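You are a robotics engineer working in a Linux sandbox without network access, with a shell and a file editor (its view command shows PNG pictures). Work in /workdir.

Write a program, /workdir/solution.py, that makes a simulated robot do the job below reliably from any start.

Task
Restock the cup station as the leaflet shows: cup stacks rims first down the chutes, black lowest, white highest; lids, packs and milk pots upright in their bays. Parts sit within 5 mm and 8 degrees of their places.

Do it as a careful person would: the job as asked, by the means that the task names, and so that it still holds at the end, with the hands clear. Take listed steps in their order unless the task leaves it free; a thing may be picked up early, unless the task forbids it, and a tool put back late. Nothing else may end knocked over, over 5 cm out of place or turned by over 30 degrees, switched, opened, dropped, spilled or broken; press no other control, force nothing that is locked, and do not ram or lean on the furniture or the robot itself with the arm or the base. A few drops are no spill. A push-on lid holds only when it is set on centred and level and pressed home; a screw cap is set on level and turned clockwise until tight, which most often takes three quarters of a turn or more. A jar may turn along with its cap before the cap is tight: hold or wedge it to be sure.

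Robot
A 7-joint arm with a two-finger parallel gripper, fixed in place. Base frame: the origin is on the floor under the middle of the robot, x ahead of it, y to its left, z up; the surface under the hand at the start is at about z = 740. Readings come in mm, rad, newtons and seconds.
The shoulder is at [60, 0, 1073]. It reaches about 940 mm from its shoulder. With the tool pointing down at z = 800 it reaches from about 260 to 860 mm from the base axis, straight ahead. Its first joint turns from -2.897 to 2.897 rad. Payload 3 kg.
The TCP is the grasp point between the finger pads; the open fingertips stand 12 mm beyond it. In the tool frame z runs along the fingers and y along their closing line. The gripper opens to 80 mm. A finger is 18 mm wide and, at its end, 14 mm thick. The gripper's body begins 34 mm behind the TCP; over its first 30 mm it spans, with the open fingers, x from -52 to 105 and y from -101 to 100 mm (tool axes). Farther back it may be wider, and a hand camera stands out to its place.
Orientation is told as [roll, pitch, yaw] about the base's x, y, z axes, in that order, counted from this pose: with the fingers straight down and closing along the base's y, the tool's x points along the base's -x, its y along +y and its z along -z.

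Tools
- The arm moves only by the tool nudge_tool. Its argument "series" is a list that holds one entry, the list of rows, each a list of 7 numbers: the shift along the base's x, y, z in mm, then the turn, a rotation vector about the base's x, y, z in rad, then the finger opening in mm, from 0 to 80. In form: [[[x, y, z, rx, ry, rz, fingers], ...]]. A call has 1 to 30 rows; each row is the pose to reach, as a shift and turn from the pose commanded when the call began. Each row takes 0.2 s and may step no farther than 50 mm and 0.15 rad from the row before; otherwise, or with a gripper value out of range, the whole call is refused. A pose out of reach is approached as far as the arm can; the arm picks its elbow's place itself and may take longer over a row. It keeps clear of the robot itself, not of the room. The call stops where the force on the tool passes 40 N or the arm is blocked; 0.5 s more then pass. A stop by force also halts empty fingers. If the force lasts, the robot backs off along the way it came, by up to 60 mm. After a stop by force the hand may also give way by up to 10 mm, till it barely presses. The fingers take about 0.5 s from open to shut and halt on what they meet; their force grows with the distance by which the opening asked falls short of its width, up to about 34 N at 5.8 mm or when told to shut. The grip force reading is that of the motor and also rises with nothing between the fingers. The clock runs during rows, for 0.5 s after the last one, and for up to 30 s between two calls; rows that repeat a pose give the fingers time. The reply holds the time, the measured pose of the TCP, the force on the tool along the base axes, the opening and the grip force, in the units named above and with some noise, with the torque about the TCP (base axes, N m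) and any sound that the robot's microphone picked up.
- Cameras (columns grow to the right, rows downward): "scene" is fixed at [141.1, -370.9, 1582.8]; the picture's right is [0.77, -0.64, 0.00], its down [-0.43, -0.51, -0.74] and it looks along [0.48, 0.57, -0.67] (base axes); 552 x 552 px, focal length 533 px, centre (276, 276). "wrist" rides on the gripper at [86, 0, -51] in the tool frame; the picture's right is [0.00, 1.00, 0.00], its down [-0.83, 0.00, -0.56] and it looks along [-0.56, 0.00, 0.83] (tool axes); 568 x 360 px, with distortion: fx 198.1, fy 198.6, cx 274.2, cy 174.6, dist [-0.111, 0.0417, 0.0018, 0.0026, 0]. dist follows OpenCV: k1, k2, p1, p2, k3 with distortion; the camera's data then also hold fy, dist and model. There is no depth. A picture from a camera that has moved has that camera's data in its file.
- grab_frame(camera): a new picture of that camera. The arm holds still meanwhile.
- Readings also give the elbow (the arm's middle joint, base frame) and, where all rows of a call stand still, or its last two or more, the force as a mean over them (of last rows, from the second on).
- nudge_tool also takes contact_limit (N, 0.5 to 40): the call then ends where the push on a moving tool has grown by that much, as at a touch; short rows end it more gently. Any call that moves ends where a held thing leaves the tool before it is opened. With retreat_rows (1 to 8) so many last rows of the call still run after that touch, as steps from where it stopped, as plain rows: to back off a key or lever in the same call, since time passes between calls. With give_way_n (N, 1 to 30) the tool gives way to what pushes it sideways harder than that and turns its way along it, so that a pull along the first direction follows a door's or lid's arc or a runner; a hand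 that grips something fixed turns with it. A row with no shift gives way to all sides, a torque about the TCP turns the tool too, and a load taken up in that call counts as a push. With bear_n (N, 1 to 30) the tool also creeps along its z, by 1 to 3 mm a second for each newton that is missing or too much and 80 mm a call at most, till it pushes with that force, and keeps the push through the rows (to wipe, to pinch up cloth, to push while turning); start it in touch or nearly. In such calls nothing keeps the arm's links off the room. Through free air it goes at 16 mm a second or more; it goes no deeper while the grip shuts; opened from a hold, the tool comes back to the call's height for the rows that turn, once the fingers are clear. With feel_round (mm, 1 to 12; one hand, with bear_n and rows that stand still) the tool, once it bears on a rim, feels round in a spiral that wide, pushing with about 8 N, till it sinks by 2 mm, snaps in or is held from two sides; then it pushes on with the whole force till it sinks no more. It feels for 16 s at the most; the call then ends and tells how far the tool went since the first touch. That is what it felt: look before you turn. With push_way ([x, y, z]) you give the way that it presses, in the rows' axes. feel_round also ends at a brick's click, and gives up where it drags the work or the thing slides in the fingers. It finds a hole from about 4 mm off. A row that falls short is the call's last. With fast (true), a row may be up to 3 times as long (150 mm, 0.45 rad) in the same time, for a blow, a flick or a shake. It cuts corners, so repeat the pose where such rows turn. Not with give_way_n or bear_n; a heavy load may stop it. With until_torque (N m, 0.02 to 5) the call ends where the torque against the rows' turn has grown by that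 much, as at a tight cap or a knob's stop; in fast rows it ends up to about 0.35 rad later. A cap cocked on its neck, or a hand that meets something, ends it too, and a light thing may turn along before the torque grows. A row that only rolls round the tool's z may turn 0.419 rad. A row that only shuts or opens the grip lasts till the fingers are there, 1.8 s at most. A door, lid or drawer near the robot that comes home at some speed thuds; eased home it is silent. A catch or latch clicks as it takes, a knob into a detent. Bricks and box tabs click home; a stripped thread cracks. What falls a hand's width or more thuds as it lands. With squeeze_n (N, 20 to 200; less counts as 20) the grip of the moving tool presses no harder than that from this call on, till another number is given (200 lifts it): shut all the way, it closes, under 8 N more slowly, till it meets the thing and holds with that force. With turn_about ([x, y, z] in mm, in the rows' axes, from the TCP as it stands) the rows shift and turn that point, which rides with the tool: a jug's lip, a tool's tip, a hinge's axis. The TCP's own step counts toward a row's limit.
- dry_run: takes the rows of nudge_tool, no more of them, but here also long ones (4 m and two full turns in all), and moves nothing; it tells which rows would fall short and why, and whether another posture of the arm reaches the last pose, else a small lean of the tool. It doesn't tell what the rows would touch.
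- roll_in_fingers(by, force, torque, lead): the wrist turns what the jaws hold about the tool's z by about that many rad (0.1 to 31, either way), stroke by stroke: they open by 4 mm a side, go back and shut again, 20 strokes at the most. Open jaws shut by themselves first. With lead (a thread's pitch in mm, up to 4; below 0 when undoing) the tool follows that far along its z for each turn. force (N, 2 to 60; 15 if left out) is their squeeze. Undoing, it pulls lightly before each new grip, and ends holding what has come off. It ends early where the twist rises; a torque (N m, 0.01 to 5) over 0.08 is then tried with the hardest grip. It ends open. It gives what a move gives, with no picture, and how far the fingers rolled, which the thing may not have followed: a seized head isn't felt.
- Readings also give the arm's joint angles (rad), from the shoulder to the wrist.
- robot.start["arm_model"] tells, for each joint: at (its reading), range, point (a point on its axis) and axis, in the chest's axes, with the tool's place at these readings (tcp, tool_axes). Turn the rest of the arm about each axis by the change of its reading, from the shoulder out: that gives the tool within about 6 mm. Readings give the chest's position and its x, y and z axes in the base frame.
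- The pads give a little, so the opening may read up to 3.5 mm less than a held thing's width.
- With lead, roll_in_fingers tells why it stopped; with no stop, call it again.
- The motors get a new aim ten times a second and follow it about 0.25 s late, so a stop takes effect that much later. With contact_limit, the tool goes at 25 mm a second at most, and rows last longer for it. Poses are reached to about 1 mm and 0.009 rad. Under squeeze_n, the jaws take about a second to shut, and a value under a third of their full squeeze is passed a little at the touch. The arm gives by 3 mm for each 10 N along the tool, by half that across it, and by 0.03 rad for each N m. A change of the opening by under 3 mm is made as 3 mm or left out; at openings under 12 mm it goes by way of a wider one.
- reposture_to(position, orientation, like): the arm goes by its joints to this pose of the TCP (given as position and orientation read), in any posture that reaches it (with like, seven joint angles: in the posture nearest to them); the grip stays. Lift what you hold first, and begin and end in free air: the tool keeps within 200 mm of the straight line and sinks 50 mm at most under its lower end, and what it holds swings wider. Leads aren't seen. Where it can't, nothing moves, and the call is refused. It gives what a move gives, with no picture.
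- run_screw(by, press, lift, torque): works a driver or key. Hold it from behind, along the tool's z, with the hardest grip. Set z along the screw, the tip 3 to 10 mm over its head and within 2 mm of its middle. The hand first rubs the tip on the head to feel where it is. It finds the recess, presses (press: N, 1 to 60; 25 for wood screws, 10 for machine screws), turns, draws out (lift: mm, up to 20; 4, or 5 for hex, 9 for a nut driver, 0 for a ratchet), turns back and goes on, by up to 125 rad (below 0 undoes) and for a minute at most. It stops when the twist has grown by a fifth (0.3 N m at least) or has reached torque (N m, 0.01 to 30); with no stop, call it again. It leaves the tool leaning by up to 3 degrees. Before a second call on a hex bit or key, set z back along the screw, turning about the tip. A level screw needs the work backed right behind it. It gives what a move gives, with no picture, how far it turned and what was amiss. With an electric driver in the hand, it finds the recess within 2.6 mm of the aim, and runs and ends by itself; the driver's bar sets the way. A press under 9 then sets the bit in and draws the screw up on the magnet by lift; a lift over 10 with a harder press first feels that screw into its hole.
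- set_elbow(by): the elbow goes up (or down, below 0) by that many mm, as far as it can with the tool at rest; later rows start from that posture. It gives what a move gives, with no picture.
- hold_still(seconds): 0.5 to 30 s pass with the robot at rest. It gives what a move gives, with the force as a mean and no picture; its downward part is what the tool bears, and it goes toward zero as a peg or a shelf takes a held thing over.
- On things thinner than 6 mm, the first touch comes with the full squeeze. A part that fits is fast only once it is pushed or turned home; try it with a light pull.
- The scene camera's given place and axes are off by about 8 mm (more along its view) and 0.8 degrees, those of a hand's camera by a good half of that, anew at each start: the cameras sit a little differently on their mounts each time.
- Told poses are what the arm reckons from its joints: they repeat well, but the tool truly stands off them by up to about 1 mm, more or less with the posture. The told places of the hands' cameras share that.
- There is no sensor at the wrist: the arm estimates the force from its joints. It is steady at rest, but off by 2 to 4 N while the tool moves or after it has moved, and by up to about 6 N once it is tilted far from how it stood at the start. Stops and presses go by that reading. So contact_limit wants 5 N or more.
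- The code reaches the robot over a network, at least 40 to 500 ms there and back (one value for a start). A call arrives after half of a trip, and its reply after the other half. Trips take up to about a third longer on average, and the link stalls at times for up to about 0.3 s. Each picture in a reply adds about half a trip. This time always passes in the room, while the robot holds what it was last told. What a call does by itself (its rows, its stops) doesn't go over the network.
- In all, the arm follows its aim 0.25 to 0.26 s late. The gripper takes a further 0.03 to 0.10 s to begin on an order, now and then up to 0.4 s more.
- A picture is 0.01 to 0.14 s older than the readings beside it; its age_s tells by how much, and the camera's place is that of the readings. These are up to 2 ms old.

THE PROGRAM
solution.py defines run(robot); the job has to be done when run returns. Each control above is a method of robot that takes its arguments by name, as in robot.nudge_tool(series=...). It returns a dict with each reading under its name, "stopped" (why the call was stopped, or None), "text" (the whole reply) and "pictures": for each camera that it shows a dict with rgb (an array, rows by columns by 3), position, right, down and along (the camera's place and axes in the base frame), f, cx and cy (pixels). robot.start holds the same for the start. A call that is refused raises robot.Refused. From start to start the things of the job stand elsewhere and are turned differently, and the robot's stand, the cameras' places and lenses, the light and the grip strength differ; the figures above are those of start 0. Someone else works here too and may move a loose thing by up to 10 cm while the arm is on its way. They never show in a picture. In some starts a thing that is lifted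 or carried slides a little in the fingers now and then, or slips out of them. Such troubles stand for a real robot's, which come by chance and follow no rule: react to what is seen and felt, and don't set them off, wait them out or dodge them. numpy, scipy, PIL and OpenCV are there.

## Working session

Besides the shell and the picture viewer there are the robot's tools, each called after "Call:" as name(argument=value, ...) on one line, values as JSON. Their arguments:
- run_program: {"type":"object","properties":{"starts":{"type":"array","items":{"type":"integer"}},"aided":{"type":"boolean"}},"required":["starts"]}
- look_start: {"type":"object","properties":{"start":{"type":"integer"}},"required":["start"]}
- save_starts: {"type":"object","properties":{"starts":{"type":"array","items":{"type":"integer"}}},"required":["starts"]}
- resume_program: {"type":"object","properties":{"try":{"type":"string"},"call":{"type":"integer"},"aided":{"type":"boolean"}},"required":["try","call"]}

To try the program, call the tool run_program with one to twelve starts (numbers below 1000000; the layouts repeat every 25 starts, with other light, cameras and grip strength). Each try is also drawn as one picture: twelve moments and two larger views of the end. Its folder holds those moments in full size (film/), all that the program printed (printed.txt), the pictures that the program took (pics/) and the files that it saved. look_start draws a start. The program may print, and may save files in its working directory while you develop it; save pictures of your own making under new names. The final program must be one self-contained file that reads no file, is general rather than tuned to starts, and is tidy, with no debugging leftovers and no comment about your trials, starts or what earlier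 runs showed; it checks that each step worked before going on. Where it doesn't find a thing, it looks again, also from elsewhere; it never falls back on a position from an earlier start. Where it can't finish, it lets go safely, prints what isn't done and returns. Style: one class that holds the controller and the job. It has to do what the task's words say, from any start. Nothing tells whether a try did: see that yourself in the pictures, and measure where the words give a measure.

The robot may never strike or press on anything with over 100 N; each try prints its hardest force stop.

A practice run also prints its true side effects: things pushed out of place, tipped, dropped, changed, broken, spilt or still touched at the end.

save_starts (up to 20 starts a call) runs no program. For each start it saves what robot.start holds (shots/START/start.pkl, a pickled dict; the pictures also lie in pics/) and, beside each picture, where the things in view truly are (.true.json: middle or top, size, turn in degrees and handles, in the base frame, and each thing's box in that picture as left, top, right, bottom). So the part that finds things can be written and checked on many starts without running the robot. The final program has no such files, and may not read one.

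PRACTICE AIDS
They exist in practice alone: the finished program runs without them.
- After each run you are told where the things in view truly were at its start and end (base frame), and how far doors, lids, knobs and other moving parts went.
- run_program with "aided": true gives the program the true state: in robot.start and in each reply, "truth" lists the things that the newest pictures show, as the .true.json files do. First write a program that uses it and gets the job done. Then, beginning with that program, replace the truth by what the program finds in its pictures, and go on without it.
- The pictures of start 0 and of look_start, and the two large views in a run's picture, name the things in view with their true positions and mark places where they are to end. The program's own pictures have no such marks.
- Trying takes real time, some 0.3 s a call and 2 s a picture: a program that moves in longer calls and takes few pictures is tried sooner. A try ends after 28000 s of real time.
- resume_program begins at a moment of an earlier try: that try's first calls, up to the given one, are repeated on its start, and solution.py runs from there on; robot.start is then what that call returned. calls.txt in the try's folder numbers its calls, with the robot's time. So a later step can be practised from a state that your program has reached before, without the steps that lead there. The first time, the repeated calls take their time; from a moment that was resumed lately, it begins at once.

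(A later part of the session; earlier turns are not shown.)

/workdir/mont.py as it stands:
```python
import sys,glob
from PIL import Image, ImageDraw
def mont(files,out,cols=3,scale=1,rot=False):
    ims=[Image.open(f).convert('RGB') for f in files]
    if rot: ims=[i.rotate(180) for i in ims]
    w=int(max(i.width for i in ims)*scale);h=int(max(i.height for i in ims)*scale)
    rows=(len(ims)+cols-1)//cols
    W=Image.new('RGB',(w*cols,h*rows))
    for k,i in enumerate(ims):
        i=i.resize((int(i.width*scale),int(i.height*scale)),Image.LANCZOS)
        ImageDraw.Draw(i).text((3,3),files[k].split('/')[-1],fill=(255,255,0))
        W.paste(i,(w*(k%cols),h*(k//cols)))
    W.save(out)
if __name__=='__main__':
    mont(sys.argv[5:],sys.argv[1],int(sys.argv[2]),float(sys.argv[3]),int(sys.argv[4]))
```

Call:
run_program(starts=[0], aided=true)

```text
start 0: the program ran to its end; ended at 227 s after 169 calls; force stops 6, the hardest at 57 N; side effects: none; picture: runs/008_start0/film.png
truly, at the start (base frame, mm): cup station middle [562.0, 296.0, 837.0], turned -90.0 degrees; black espresso cup stack middle [595.0, 575.0, 808.0], turned -99.0 degrees; brown espresso cup stack middle [680.0, 666.0, 808.0], turned -77.0 degrees; white espresso cup stack middle [414.0, 668.0, 808.0], turned 77.0 degrees; black espresso cup stack middle [716.0, 583.0, 808.0], turned 82.0 degrees; brown espresso cup stack middle [393.0, 444.0, 808.0], turned -60.0 degrees; white espresso cup stack middle [593.0, 699.0, 808.0], turned -90.0 degrees; black espresso lid stack middle [573.0, -75.0, 763.0], turned -31.0 degrees; white espresso lid stack middle [472.0, 15.0, 763.0], turned -101.0 degrees; black espresso lid stack middle [375.0, 83.0, 763.0], turned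 -112.0 degrees; stirrer pack middle [656.0, 6.0, 789.0], turned -145.0 degrees; stirrer pack middle [559.0, 15.0, 789.0], turned -136.0 degrees; sugar pack middle [788.0, -9.0, 789.0], turned -32.0 degrees; sugar pack middle [720.0, -90.0, 789.0], turned -39.0 degrees; coffee pack middle [715.0, -197.0, 789.0], turned -161.0 degrees; coffee pack middle [730.0, 170.0, 790.0], turned 42.0 degrees
truly, at the end (base frame, mm): cup station middle [562.0, 296.0, 837.0], turned -90.0 degrees; black espresso cup stack middle [595.0, 575.0, 808.0], turned -99.0 degrees; brown espresso cup stack middle [680.0, 666.0, 808.0], turned -77.0 degrees; white espresso cup stack middle [414.0, 668.0, 808.0], turned 77.0 degrees; black espresso cup stack middle [716.0, 583.0, 808.0], turned 82.0 degrees; brown espresso cup stack middle [600.0, 123.0, 915.0], turned -68.0 degrees; white espresso cup stack middle [593.0, 699.0, 808.0], turned -90.0 degrees; black espresso lid stack middle [540.0, 296.0, 771.0], turned -123.0 degrees; white espresso lid stack middle [472.0, 15.0, 763.0], turned -101.0 degrees; black espresso lid stack middle [375.0, 83.0, 763.0], turned -112.0 degrees; stirrer pack middle [656.0, 6.0, 789.0], turned -145.0 degrees; stirrer pack middle [559.0, 15.0, 789.0], turned -136.0 degrees; sugar pack middle [788.0, -9.0, 789.0], turned -32.0 degrees; sugar pack middle [600.0, 310.0, 831.0], turned -90.0 degrees; coffee pack middle [714.0, -196.0, 789.0], turned -161.0 degrees; coffee pack middle [730.0, 170.0, 790.0], turned 42.0 degrees
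]
joints allow a turn about the tool's z of: [3.316, -3.665]
chest position: [-0.0, 0.0, 1073.0]
chest axes: [[1.0, 0.0, 0.0001], [0.0, 1.0, 0.0], [-0.0001, 0.0, 1.0]]
stops so far: 6, the hardest at 57 N
stopped in row 2: the force on the tool passed its limit at 40 N (the readings are from after the stop); the commanded pose is now the measured one wanted [656.   6. 822.]
stir 35 82 (0.0, 0.1) [658.3, 8.4, 892.4] [0.3, 0.0, 0.5]
  push -> [-16.8  37.9 114.4] None [-1.4, -0.1, 1.8] 0.0
stir [([291.7, 92.7, 49.0], -145.0, 0), ([282.2, -4.3, 49.0], -136.0, 0)]
sugar narrow 51 105 (20.0, 18.2) [720.4, -89.7, 844.9] [-1.7, -0.2, 1.6]
sugar narrow 51 95 (20.4, 18.5) [720.4, -89.7, 834.9] [0.2, -0.6, 2.1]
sugar narrow 51 82 (20.4, 19.0) [720.2, -89.6, 822.0] [-0.3, -0.1, 1.9]
sugar -39 105 (34.8, 19.5) [719.9, -90.2, 845.4] [0.3, -0.5, 0.3]
sugar -39 95 (35.0, 20.2) [719.8, -90.1, 835.2] [-0.8, -1.8, -0.5]
sugar -39 82 (35.2, 17.4) [720.0, -90.1, 822.3] [0.8, 0.1, 1.6]
STOP clock: 173.8
position: [600.6, 350.3, 895.9]
orientation: [-0.005, 0.0, 1.583]
wrist_force: [-3.5, -4.5, 21.8]
torque: [0.1, 0.14, 0.1]
grip_width: 35.2
grip_force: 18.0
joint angles: [0.545, 0.499, 0.035, 1.845, -0.026, 0.796, -0.991]
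elbow: [249.9, 117.9, 1311.1]
joints allow a turn about the tool's z of: [3.665, -3.142]
chest position: [-0.5, -0.4, 1073.0]
chest axes: [[1.0, 0.0, 0.0005], [0.0, 1.0, 0.0004], [-0.0005, -0.0004, 1.0]]
stops so far: 6, the hardest at 57 N wanted [599.26337111 349.90821787 885.        ]
  push -> [-52.8  38.5 151.9] stopped in row 3: the force on the tool changed by as much as was asked; the commanded pose now lies on the row's line, as far along as the tool got [0.9, 0.0, 1.2] 35.2
sugar [([307.3, 224.6, 49.0], -32.0, 0), ([-12.6, 38.1, 91.0], -90.0, 93)]
coffee 19 105 (34.8, 19.8) [715.5, -196.2, 845.6] [-0.4, 0.5, 3.6]
coffee 19 95 (35.2, 17.4) [715.5, -196.0, 835.2] [-0.1, 0.2, 0.8]
coffee 19 82 (35.2, 19.8) [715.4, -195.8, 822.3] [-1.9, -0.8, 3.5]
pot 0 36 (36.4, 19.3) [390.8, 274.7, 775.7] [-1.3, -1.6, 2.1]
pot 0 34 (36.4, 19.1) [390.7, 274.6, 773.6] [-0.7, -1.1, 1.6]
pot 0 30 (36.4, 18.2) [390.9, 274.8, 769.5] [-0.5, -0.7, 0.9]
pot 0 20 (33.2, 18.7) [391.0, 274.9, 759.2] [-1.1, -0.3, 1.9]
pot 0 26 (36.8, 19.6) [390.9, 274.8, 765.5] [-0.2, 0.7, 1.6]
  push -> [ 25.4 -85.2  36.8] stopped in row 7: the force on the tool changed by as much as was asked; the commanded pose now lies on the row's line, as far along as the tool got [0.2, 0.4, 2.5] 36.8
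pot []
```

```bash
cd /workdir; cat runs/008_start0/printed.txt | cut -c1-250
```

```text
cup 0 143 (37.4, 17.9) [392.6, 443.7, 883.5] [0.0, 0.4, 0.1]
cup 0 135 (39.2, 18.6) [392.9, 443.9, 875.5] [0.2, 0.4, 1.8]
cup 0 125 (41.2, 19.5) [393.1, 443.8, 865.7] [-0.9, 0.0, 2.2]
cup 0 108 (44.8, 19.2) [393.0, 444.0, 848.5] [0.3, 0.3, 1.1]
cup 0 116 (43.2, 18.7) [392.9, 444.0, 856.9] [0.7, -0.7, -1.0]
clock: 25.1
position: [392.5, 443.4, 1100.2]
orientation: [0.0, -0.002, 0.002]
wrist_force: [-1.8, -0.8, 1.6]
mean force: [-1.84, -0.83, 1.63]
torque: [0.15, -0.08, 0.03]
grip_width: 43.2
grip_force: 19.2
joint angles: [0.89, -0.002, 0.037, 1.995, -0.002, 1.148, 0.927]
elbow: [108.9, 65.9, 1388.9]
chest position: [-0.0, 0.0, 1073.0]
chest axes: [[1.0, 0.0, 0.0], [0.0, 1.0, 0.0], [0.0, 0.0, 1.0]]
cup held [([-368.2, 119.7, 68.0], -77.0, 0), ([175.1, -40.8, 257.0], -69.0, 45)] [174.3 -75.7 291.2]
  push -> [174.1   4.  211.5] stopped in row 8: the force on the tool changed by as much as was asked; the commanded pose now lies on the row's line, as far along as the tool got [-1.3, -1.5, 3.5] 43.2
cup [([-368.2, 119.7, 68.0], -77.0, 0), ([174.4, 37.2, 175.0], -68.0, 45)]
lid 90 55 (47.2, 19.5) [572.5, -75.2, 795.0] [-1.2, -0.6, 1.5]
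lid 90 53 (48.0, 19.8) [572.3, -75.3, 792.7] [-0.7, -1.5, 2.6]
lid 90 51 (48.8, 18.5) [572.4, -75.1, 791.1] [-0.4, -1.7, 2.6]
lid 90 49 (59.0, 19.9) [572.4, -75.1, 788.6] [-0.3, -1.5, 1.6]
lid 90 47 (59.0, 19.4) [572.4, -75.0, 787.2] [0.5, -1.5, 1.9]
lid 90 44 (59.0, 19.8) [572.4, -75.1, 784.2] [-0.1, -0.5, 2.0]
lid 90 42 (59.2, 20.1) [572.5, -75.1, 782.2] [0.0, 0.3, 1.7]
  push -> [  0.6 -23.4  50.3] stopped in row 9: the force on the tool changed by as much as was asked; the commanded pose now lies on the row's line, as far along as the tool got [-1.1, 1.9, 1.5] 59.2
lid [([1.1, -22.0, 31.0], -123.0, 0), ([281.8, -91.3, 23.0], -101.0, 0), ([213.4, -188.0, 23.0], -112.0, 0)]
STOP clock: 88.4
position: [655.8, 5.7, 883.4]
orientation: [0.0, 0.01, -0.956]
wrist_force: [-0.8, -0.7, 1.2]
torque: [0.11, 0.04, 0.16]
grip_width: 54.8
grip_force: 0.1
joint angles: [0.005, 0.4, 0.002, 2.044, 0.012, 0.705, 0.956]
elbow: [258.9, 1.1, 1331.9]
joints allow a turn about the tool's z of: [1.745, -5.236]
chest position: [-0.1, 0.0, 1073.0]
chest axes: [[1.0, 0.0, 0.0001], [0.0, 1.0, 0.0], [-0.0001, 0.0, 1.0]]
stops so far: 1, the hardest at 40 N
stopped in row 5: the force on the tool passed its limit at 40 N (the readings are from after the stop); the commanded pose is now the measured one wanted [656.   6. 845.]
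stir narrow -55 105 (0.0, 26.4) [656.2, 6.1, 883.9] [-0.5, 0.9, 1.0]
STOP clock: 93.5
position: [659.1, 8.9, 878.6]
orientation: [0.033, 0.073, -0.937]
wrist_force: [0.6, 0.7, 0.9]
torque: [-0.08, 0.07, 0.17]
grip_width: 55.0
grip_force: 0.0
joint angles: [-0.044, 0.421, 0.045, 2.023, 0.093, 0.717, 0.866]
elbow: [264.0, -4.9, 1328.0]
joints allow a turn about the tool's z of: [1.745, -5.236]
chest position: [0.3, 0.3, 1073.0]
chest axes: [[1.0, 0.0001, -0.0003], [-0.0001, 1.0, -0.0003], [0.0003, 0.0003, 1.0]]
stops so far: 2, the hardest at 57 N
stopped in row 2: the force on the tool passed its limit at 57 N (the readings are from after the stop); the commanded pose is now the measured one wanted [656.   6. 835.]
stir narrow -55 95 (0.4, 0.0) [659.0, 7.7, 879.1] [0.1, -1.9, 1.4]
STOP clock: 98.3
position: [660.0, 4.9, 874.5]
orientation: [0.033, 0.045, -0.946]
wrist_force: [-2.4, -0.2, 0.6]
torque: [0.0, -0.26, 0.03]
grip_width: 54.8
grip_force: 0.1
joint angles: [-0.03, 0.424, 0.03, 2.033, 0.07, 0.686, 0.89]
elbow: [265.1, -4.0, 1327.0]
joints allow a turn about the tool's z of: [1.745, -5.236]
chest position: [0.1, 0.1, 1073.0]
chest axes: [[1.0, 0.0001, -0.0001], [-0.0001, 1.0, -0.0001], [0.0001, 0.0001, 1.0]]
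stops so far: 3, the hardest at 57 N
stopped in row 2: the force on the tool passed its limit at 40 N (the readings are from after the stop); the commanded pose is now the measured one wanted [656.   6. 822.]
stir narrow -55 82 (0.0, 0.0) [660.2, 4.5, 874.3] [-1.2, -1.6, 1.1]
STOP clock: 109.0
position: [656.1, 6.7, 897.4]
orientation: [0.021, 0.002, 0.609]
wrist_force: [0.6, -1.5, 3.1]
torque: [0.15, 0.26, 0.22]
grip_width: 60.0
grip_force: 0.0
joint angles: [-0.009, 0.375, 0.017, 2.037, 0.016, 0.742, -0.613]
elbow: [252.9, -0.1, 1336.9]
joints allow a turn about the tool's z of: [3.316, -3.665]
chest position: [0.3, 0.2, 1073.0]
chest axes: [[1.0, 0.0, -0.0003], [0.0, 1.0, -0.0002], [0.0003, 0.0002, 1.0]]
stops so far: 4, the hardest at 57 N
stopped in row 5: the force on the tool passed its limit at 40 N (the readings are from after the stop); the commanded pose is now the measured one wanted [656.   6. 845.]
stir 35 105 (0.0, 7.9) [656.2, 6.3, 898.7] [-0.5, -0.9, -0.4]
STOP clock: 114.2
position: [658.9, 9.3, 895.0]
orientation: [0.045, -0.014, 0.623]
wrist_force: [0.5, 0.4, 1.4]
torque: [-0.09, 0.12, 0.13]
grip_width: 60.0
grip_force: 0.1
joint angles: [-0.028, 0.389, 0.037, 2.023, 0.047, 0.747, -0.653]
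elbow: [256.0, -2.2, 1333.8]
joints allow a turn about the tool's z of: [3.316, -3.665]
chest position: [0.3, 0.1, 1073.0]
chest axes: [[1.0, 0.0, -0.0002], [0.0, 1.0, -0.0001], [0.0002, 0.0001, 1.0]]
stops so far: 5, the hardest at 57 N
stopped in row 2: the force on the tool passed its limit at 45 N (the readings are from after the stop); the commanded pose is now the measured one wanted [656.   6. 835.]
stir 35 95 (0.0, 6.6) [658.4, 8.4, 895.5] [0.0, -0.9, 3.3]
STOP clock: 119.5
position: [658.3, 8.6, 892.4]
orientation: [0.073, -0.028, 0.625]
wrist_force: [0.1, -0.3, 1.0]
torque: [-0.01, 0.15, 0.06]
grip_width: 60.2
grip_force: 0.0
joint angles: [-0.051, 0.394, 0.054, 2.021, 0.08, 0.747, -0.688]
elbow: [258.1, -6.0, 1333.1]
joints allow a turn about the tool's z of: [3.316, -3.665]
chest position: [-0.0, 0.0, 1073.0]
chest axes: [[1.0, 0.0, 0.0001], [0.0, 1.0, 0.0], [-0.0001, 0.0, 1.0]]
stops so far: 6, the hardest at 57 N
stopped in row 2: the force on the tool passed its limit at 40 N (the readings are from after the stop); the commanded pose is now the measured one wanted [656.   6. 822.]
stir 35 82 (0.0, 0.1) [658.3, 8.4, 892.4] [0.3, 0.0, 0.5]
  push -> [-16.8  37.9 114.4] None [-1.4, -0.1, 1.8] 0.0
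stir [([291.7, 92.7, 49.0], -145.0, 0), ([282.2, -4.3, 49.0], -136.0, 0)]
sugar narrow 51 105 (20.0, 18.2) [720.4, -89.7, 844.9] [-1.7, -0.2, 1.6]
sugar narrow 51 95 (20.4, 18.5) [720.4, -89.7, 834.9] [0.2, -0.6, 2.1]
sugar narrow 51 82 (20.4, 19.0) [720.2, -89.6, 822.0] [-0.3, -0.1, 1.9]
sugar -39 105 (34.8, 19.5) [719.9, -90.2, 845.4] [0.3, -0.5, 0.3]
sugar -39 95 (35.0, 20.2) [719.8, -90.1, 835.2] [-0.8, -1.8, -0.5]
sugar -39 82 (35.2, 17.4) [720.0, -90.1, 822.3] [0.8, 0.1, 1.6]
STOP clock: 173.8
position: [600.6, 350.3, 895.9]
orientation: [-0.005, 0.0, 1.583]
wrist_force: [-3.5, -4.5, 21.8]
torque: [0.1, 0.14, 0.1]
grip_width: 35.2
grip_force: 18.0
joint angles: [0.545, 0.499, 0.035, 1.845, -0.026, 0.796, -0.991]
elbow: [249.9, 117.9, 1311.1]
joints allow a turn about the tool's z of: [3.665, -3.142]
chest position: [-0.5, -0.4, 1073.0]
chest axes: [[1.0, 0.0, 0.0005], [0.0, 1.0, 0.0004], [-0.0005, -0.0004, 1.0]]
stops so far: 6, the hardest at 57 N wanted [599.26337111 349.90821787 885.        ]
  push -> [-52.8  38.5 151.9] stopped in row 3: the force on the tool changed by as much as was asked; the commanded pose now lies on the row's line, as far along as the tool got [0.9, 0.0, 1.2] 35.2
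sugar [([307.3, 224.6, 49.0], -32.0, 0), ([-12.6, 38.1, 91.0], -90.0, 93)]
coffee 19 105 (34.8, 19.8) [715.5, -196.2, 845.6] [-0.4, 0.5, 3.6]
coffee 19 95 (35.2, 17.4) [715.5, -196.0, 835.2] [-0.1, 0.2, 0.8]
coffee 19 82 (35.2, 19.8) [715.4, -195.8, 822.3] [-1.9, -0.8, 3.5]
pot 0 36 (36.4, 19.3) [390.8, 274.7, 775.7] [-1.3, -1.6, 2.1]
pot 0 34 (36.4, 19.1) [390.7, 274.6, 773.6] [-0.7, -1.1, 1.6]
pot 0 30 (36.4, 18.2) [390.9, 274.8, 769.5] [-0.5, -0.7, 0.9]
pot 0 20 (33.2, 18.7) [391.0, 274.9, 759.2] [-1.1, -0.3, 1.9]
pot 0 26 (36.8, 19.6) [390.9, 274.8, 765.5] [-0.2, 0.7, 1.6]
  push -> [ 25.4 -85.2  36.8] stopped in row 7: the force on the tool changed by as much as was asked; the commanded pose now lies on the row's line, as far along as the tool got [0.2, 0.4, 2.5] 36.8
pot []
```

```bash
cd /workdir && ls runs/008_start0/pics/*wrist.png | tr '\n' ' ' | sed 's#runs/008_start0/pics/##g'; python3 mont.py v/a.png 3 1 1 $(ls runs/008_start0/pics/*wrist.png | sed -n '2,8p;12,14p;16,17p')
```

```text
000_wrist.png 023_wrist.png 028_wrist.png 031_wrist.png 035_wrist.png 066_wrist.png 070_wrist.png 076_wrist.png 107_wrist.png 111_wrist.png 117_wrist.png 146_wrist.png 149_wrist.png 155_wrist.png 189_wrist.png 192_wrist.png 198_wrist.png 
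```

View /workdir/v/a.png

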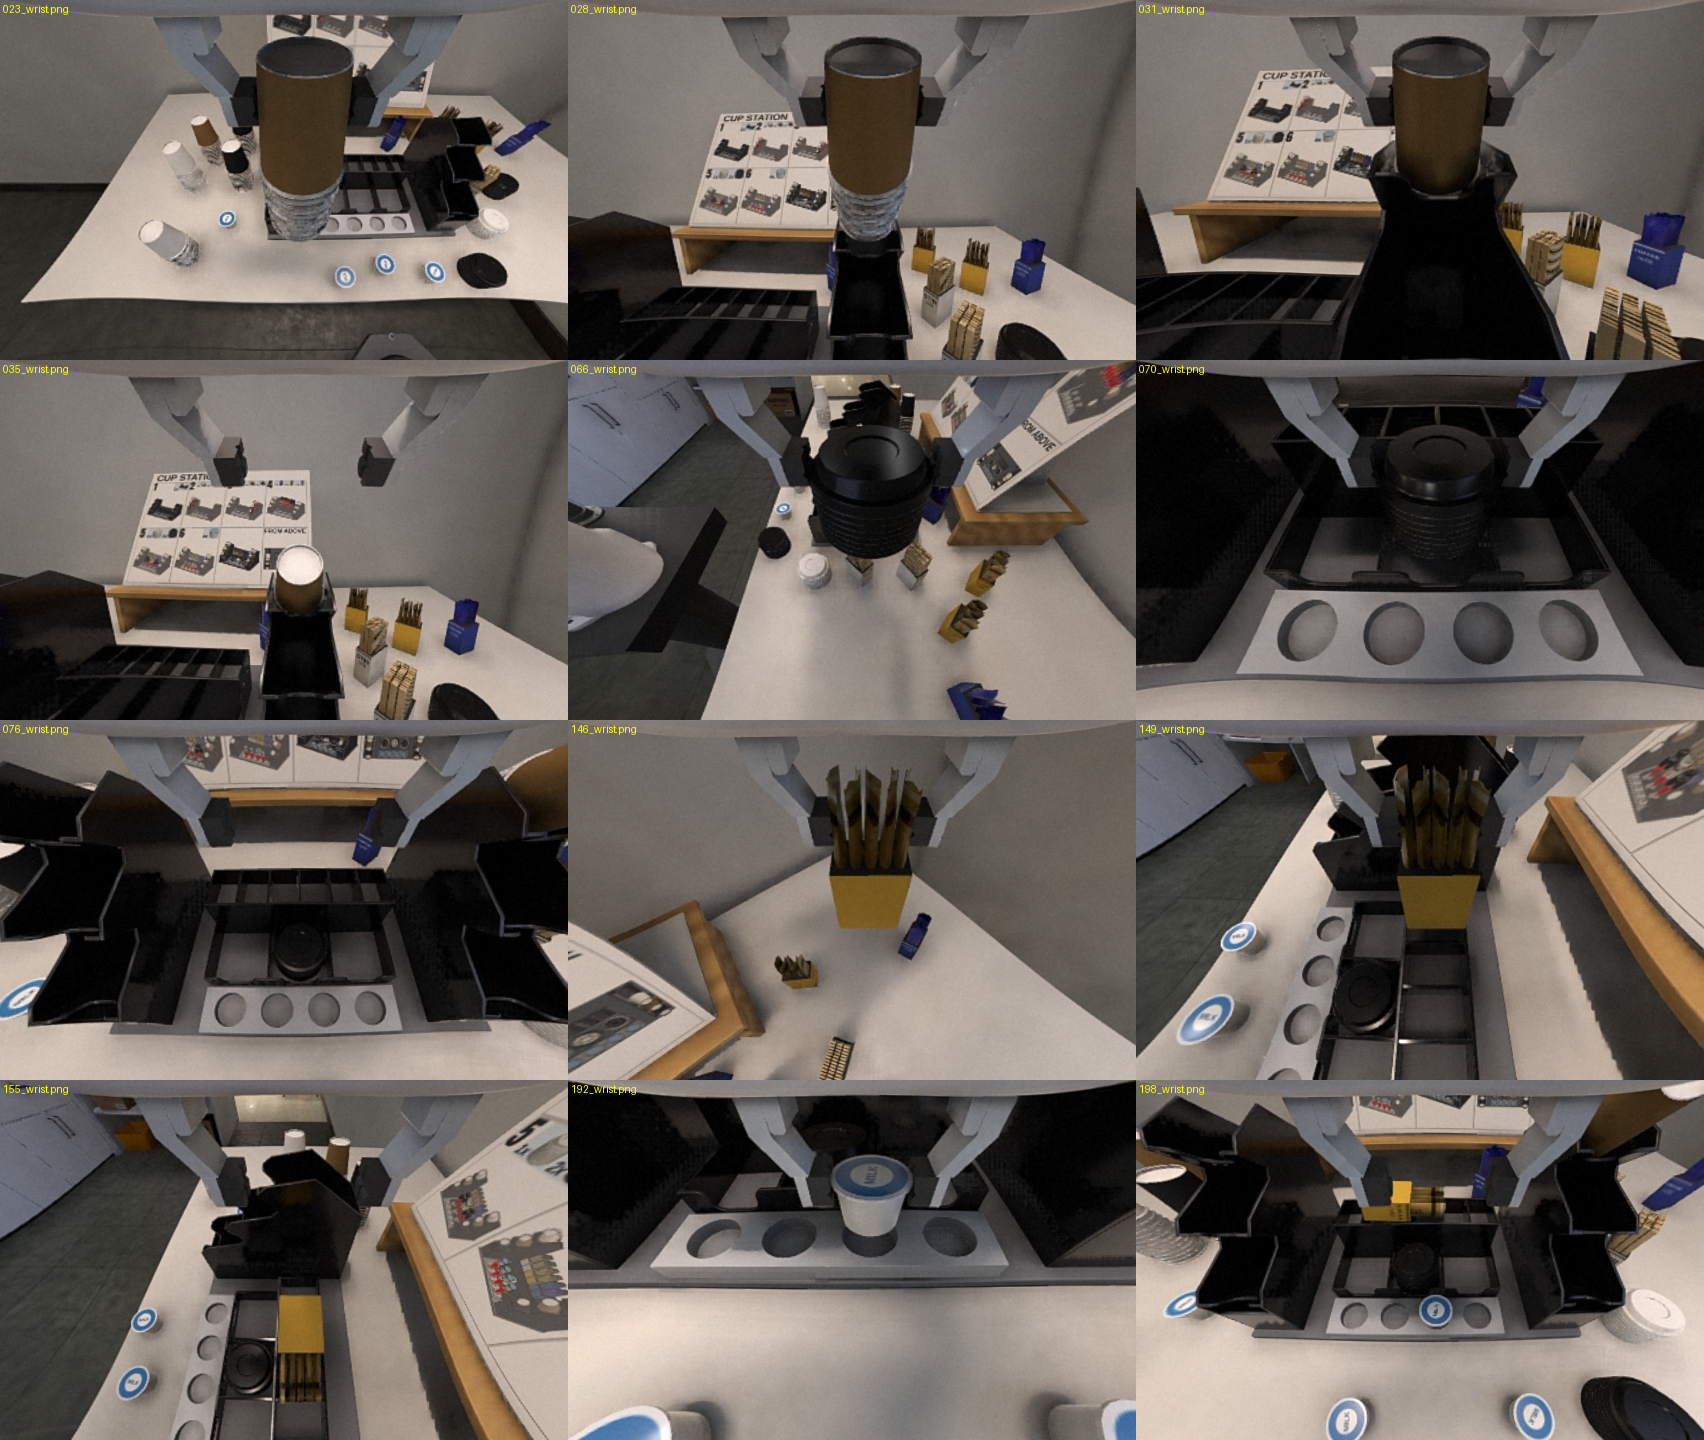

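```bash
cd /workdir; ls; cat base.py kin.py exlib.py col.py
```

```text
base.py
cal5.npy
cal6.npy
col.py
ex1.py
ex2.py
ex3.py
ex4.py
exlib.py
g0.py
kin.py
mont.py
pics
runs
shots
solution.py
start0
t1.py
t2.py
t3.py
t4.py
t5.py
t6.py
t7.py
t8.py
tl.py
v
import numpy as np, pickle, time
from scipy.spatial.transform import Rotation as Rot
R0 = np.diag([-1.0, 1.0, -1.0])
def Rz(a): return Rot.from_rotvec([0,0,a]).as_matrix()
def Rx(a): return Rot.from_rotvec([a,0,0]).as_matrix()
def Ry(a): return Rot.from_rotvec([0,a,0]).as_matrix()
class Base:
    def __init__(s, robot):
        s.robot = robot; s.r = robot.start; s.grip = s.r['grip_width']
        s.p, s.R = s.meas(); s.shots=[]
    def meas(s):
        return np.array(s.r['position'],float), Rot.from_euler('xyz', s.r['orientation']).as_matrix() @ R0
    def go(s, p, R, grip=None, step=45, astep=0.13, **kw):
        p=np.array(p,float)
        if grip is not None: s.grip=grip
        while True:
            d = p - s.p; rv = Rot.from_matrix(R @ s.R.T).as_rotvec()
            n = max(1, int(np.ceil(max(np.linalg.norm(d)/step, np.linalg.norm(rv)/astep))))
            m = min(n, 30)
            rows = [list(map(float,list(d*k/n) + list(rv*k/n) + [s.grip])) for k in range(1, m+1)]
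            s.r = s.robot.nudge_tool(series=[rows], **kw)
            s.p = s.p + d*m/n; s.R = Rot.from_rotvec(rv*m/n).as_matrix() @ s.R
            pm,Rm = s.meas()
            if s.r['stopped'] or np.linalg.norm(pm-s.p)>3:
                print('STOP', s.r['text'], 'wanted', s.p); s.p, s.R = pm,Rm; return False
            if m == n: return True
    def snap(s, cam='wrist'):
        r = s.robot.grab_frame(camera=cam)
        s.shots.append(r); return r
    def save(s):
        pickle.dump(s.shots, open('shots.pkl','wb'))
class Arm:
    def __init__(s, start):
        m=start['arm_model']; C=np.array(start['chest axes'],float).T; o=np.array(start['chest position'],float)
        s.q0=np.array(m['at']); s.lo,s.hi=np.array(m['range']).T
        s.pt=np.array(m['point'])@C.T+o; s.ax=np.array(m['axis'])@C.T; s.ax/=np.linalg.norm(s.ax,axis=1)[:,None]
        s.tcp=C@m['tcp']+o; s.tool=Rot.from_matrix(C@np.array(m['tool_axes']).T).as_matrix()
        s.K=[np.cross(np.eye(3),a) for a in s.ax]
    def fk(s,q):
        n=len(q); R=np.tile(np.eye(3),(n,1,1)); t=np.zeros((n,3)); P=[];A=[]
        for j in range(7):
            P.append(R@s.pt[j]+t); A.append(R@s.ax[j]); d=(q[:,j]-s.q0[j])[:,None,None]
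            R=R@(np.eye(3)+np.sin(d)*s.K[j]+(1-np.cos(d))*(s.K[j]@s.K[j])); t=P[-1]-R@s.pt[j]
        return R@s.tcp+t,R@s.tool,np.stack(P,1),np.stack(A,1)
    def ik(s,p,R,q=None,it=40,margin=0.1):
        p=np.atleast_2d(p); R=R.reshape(-1,3,3); n=len(p)
        if q is None:
            w=p-R[:,:,2]*200-s.pt[0]; b=np.arctan2(w[:,1],w[:,0]); q=np.tile([0,0.3,0,1.9,0,0.9,0.],(n,1)); q[:,0]=b
            _,Rq,_,_=s.fk(q); M=np.swapaxes(Rq,1,2)@R; a=np.arctan2(M[:,1,0]-M[:,0,1],M[:,0,0]+M[:,1,1]); mid=(s.lo[6]+s.hi[6])/2
            q[:,6]=(a-mid+np.pi)%(2*np.pi)-np.pi+mid
        q=np.clip(np.broadcast_to(q,(n,7)),s.lo+margin,s.hi-margin)
        for k in range(it):
            pf,Rf,P,A=s.fk(q); e=np.c_[(p-pf)/300,Rot.from_matrix(R@np.swapaxes(Rf,1,2)).as_rotvec()]
            J=np.concatenate([np.cross(A,pf[:,None]-P)/300,A],2).swapaxes(1,2)
            free=np.minimum(q-s.lo,s.hi-q)-margin; W=np.clip(free/0.25,0.02,1)*[1,1,.3,1,1,1,1]
            z=np.zeros((n,7))
            if k<it-8: z[:,2]=-0.2*q[:,2]; z+=0.5*(np.maximum(s.lo+.4-q,0)-np.maximum(q-s.hi+.4,0))
            JW=J*W[:,None]; dq=z+np.einsum('nij,ni->nj',JW,np.linalg.solve(JW@J.swapaxes(1,2)+1e-3*np.eye(6),(e-np.einsum('nij,nj->ni',J,z))[...,None])[...,0])
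            q=np.clip(q+dq*np.minimum(1,0.5/np.abs(dq).max(1,keepdims=True).clip(1e-9)),s.lo+margin,s.hi-margin)
        return q,np.linalg.norm(e,axis=1)<0.004
class Ex(Base):
    def __init__(s,robot):
        super().__init__(robot); s.arm=Arm(robot.start)
        s.S=Rz(np.radians(-90)+0.0045); s.c=np.array([562,297.24,740.])
    def rep(b,p,R):
        q,ok=b.arm.ik(np.array(p,float),R)
        if not ok[0]: print('NO IK',p); raise SystemExit
        b.r=b.robot.reposture_to(position=list(map(float,p)),orientation=list(map(float,Rot.from_matrix(R@R0).as_euler('xyz'))),like=list(map(float,q[0])))
        b.p,b.R=b.meas()
        if b.r['stopped']: print(b.r['text'])
    def up(b,z=1050): b.go([b.p[0],b.p[1],z],b.R)
    def fingers(b,w,**kw):
        b.grip=w; b.r=b.robot.nudge_tool(series=[[[0,0,0,0,0,0,w]]*2],**kw); return b.r['grip_width'],b.r['grip_force']
    def st(b,p): return b.c+b.S@np.array(p,float)
    def loc(b,p): return ((np.array(p)-b.c)@b.S).round(1)
    def tr(b,name,r=None):
        return [(b.loc(t['centre']).tolist(),t['yaw'],t['tilt']) for t in (r or b.r)['truth'] if name in t['name']]
    def push(b,d,lim=6):
        b.r=b.robot.nudge_tool(series=[[list(map(float,np.array(d)*k/10))+[0,0,0,b.grip] for k in range(1,11)]],contact_limit=lim)
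        b.p,b.R=b.meas(); print('  push ->',b.loc(b.p),b.r['stopped'],b.r['wrist_force'],b.r['grip_width'])
import numpy as np
from scipy.spatial.transform import Rotation as Rot
R0 = np.diag([-1.0, 1.0, -1.0])
def Rz(a): return Rot.from_rotvec([0,0,a]).as_matrix()
def Rx(a): return Rot.from_rotvec([a,0,0]).as_matrix()
def Ry(a): return Rot.from_rotvec([0,a,0]).as_matrix()
def loft(secs, step):
    """sections (back, x0,x1,y0,y1) -> surface points in the tool frame"""
    secs=np.array(secs,float); out=[]
    bs=np.unique(np.r_[np.linspace(secs[0,0],secs[-1,0],int(np.ceil((secs[-1,0]-secs[0,0])/step))+1),secs[:,0]])
    for b in bs:
        x0,x1,y0,y1=[np.interp(b,secs[:,0],secs[:,k]) for k in range(1,5)]
        X,Y=np.meshgrid(np.linspace(x0,x1,int(np.ceil((x1-x0)/step))+1),np.linspace(y0,y1,int(np.ceil((y1-y0)/step))+1))
        keep=np.ones(X.shape,bool)
        if bs[0]<b<bs[-1]: keep[1:-1,1:-1]=False
        out.append(np.c_[X[keep],Y[keep],np.full(keep.sum(),-b)])
    return np.vstack(out)
def body(step=6):
    return np.vstack([loft([(35,-18,18,-94,94),(46,-21,21,-101,100),(75,-27,27,-103,100),(120,-32,32,-104,92)],step),
      loft([(46,-52,-28,-16,16),(82,-52,-28,-16,16)],step), loft([(44,78,98,-15,15),(60,68,106,-15,15),(80,50,102,-15,15),(100,28,50,-6,6)],step),
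      loft([(110,-44,44,-50,88),(165,-44,44,-50,88)],2*step)])
def fingers(w,step=5):
    f=loft([(-12,-9,9,0,14),(7,-9,9,0,14),(24,-10.5,10.5,8,26),(35,-10.5,10.5,8,26)],step)+[0,w/2,0]
    return np.vstack([f,f*[1,-1,1]])
def box(P,lo,hi):
    lo=np.array(lo,float);hi=np.array(hi,float); q=np.abs(P-(lo+hi)/2)-(hi-lo)/2
    return np.linalg.norm(np.maximum(q,0),axis=-1)+np.minimum(q.max(-1),0)
def cyl(P,c,a,r,h):
    d=P-c; t=d@a; q=np.stack([np.linalg.norm(d-t[...,None]*a,axis=-1)-r,np.abs(t-h/2)-h/2],-1)
    return np.linalg.norm(np.maximum(q,0),axis=-1)+np.minimum(q.max(-1),0)
```

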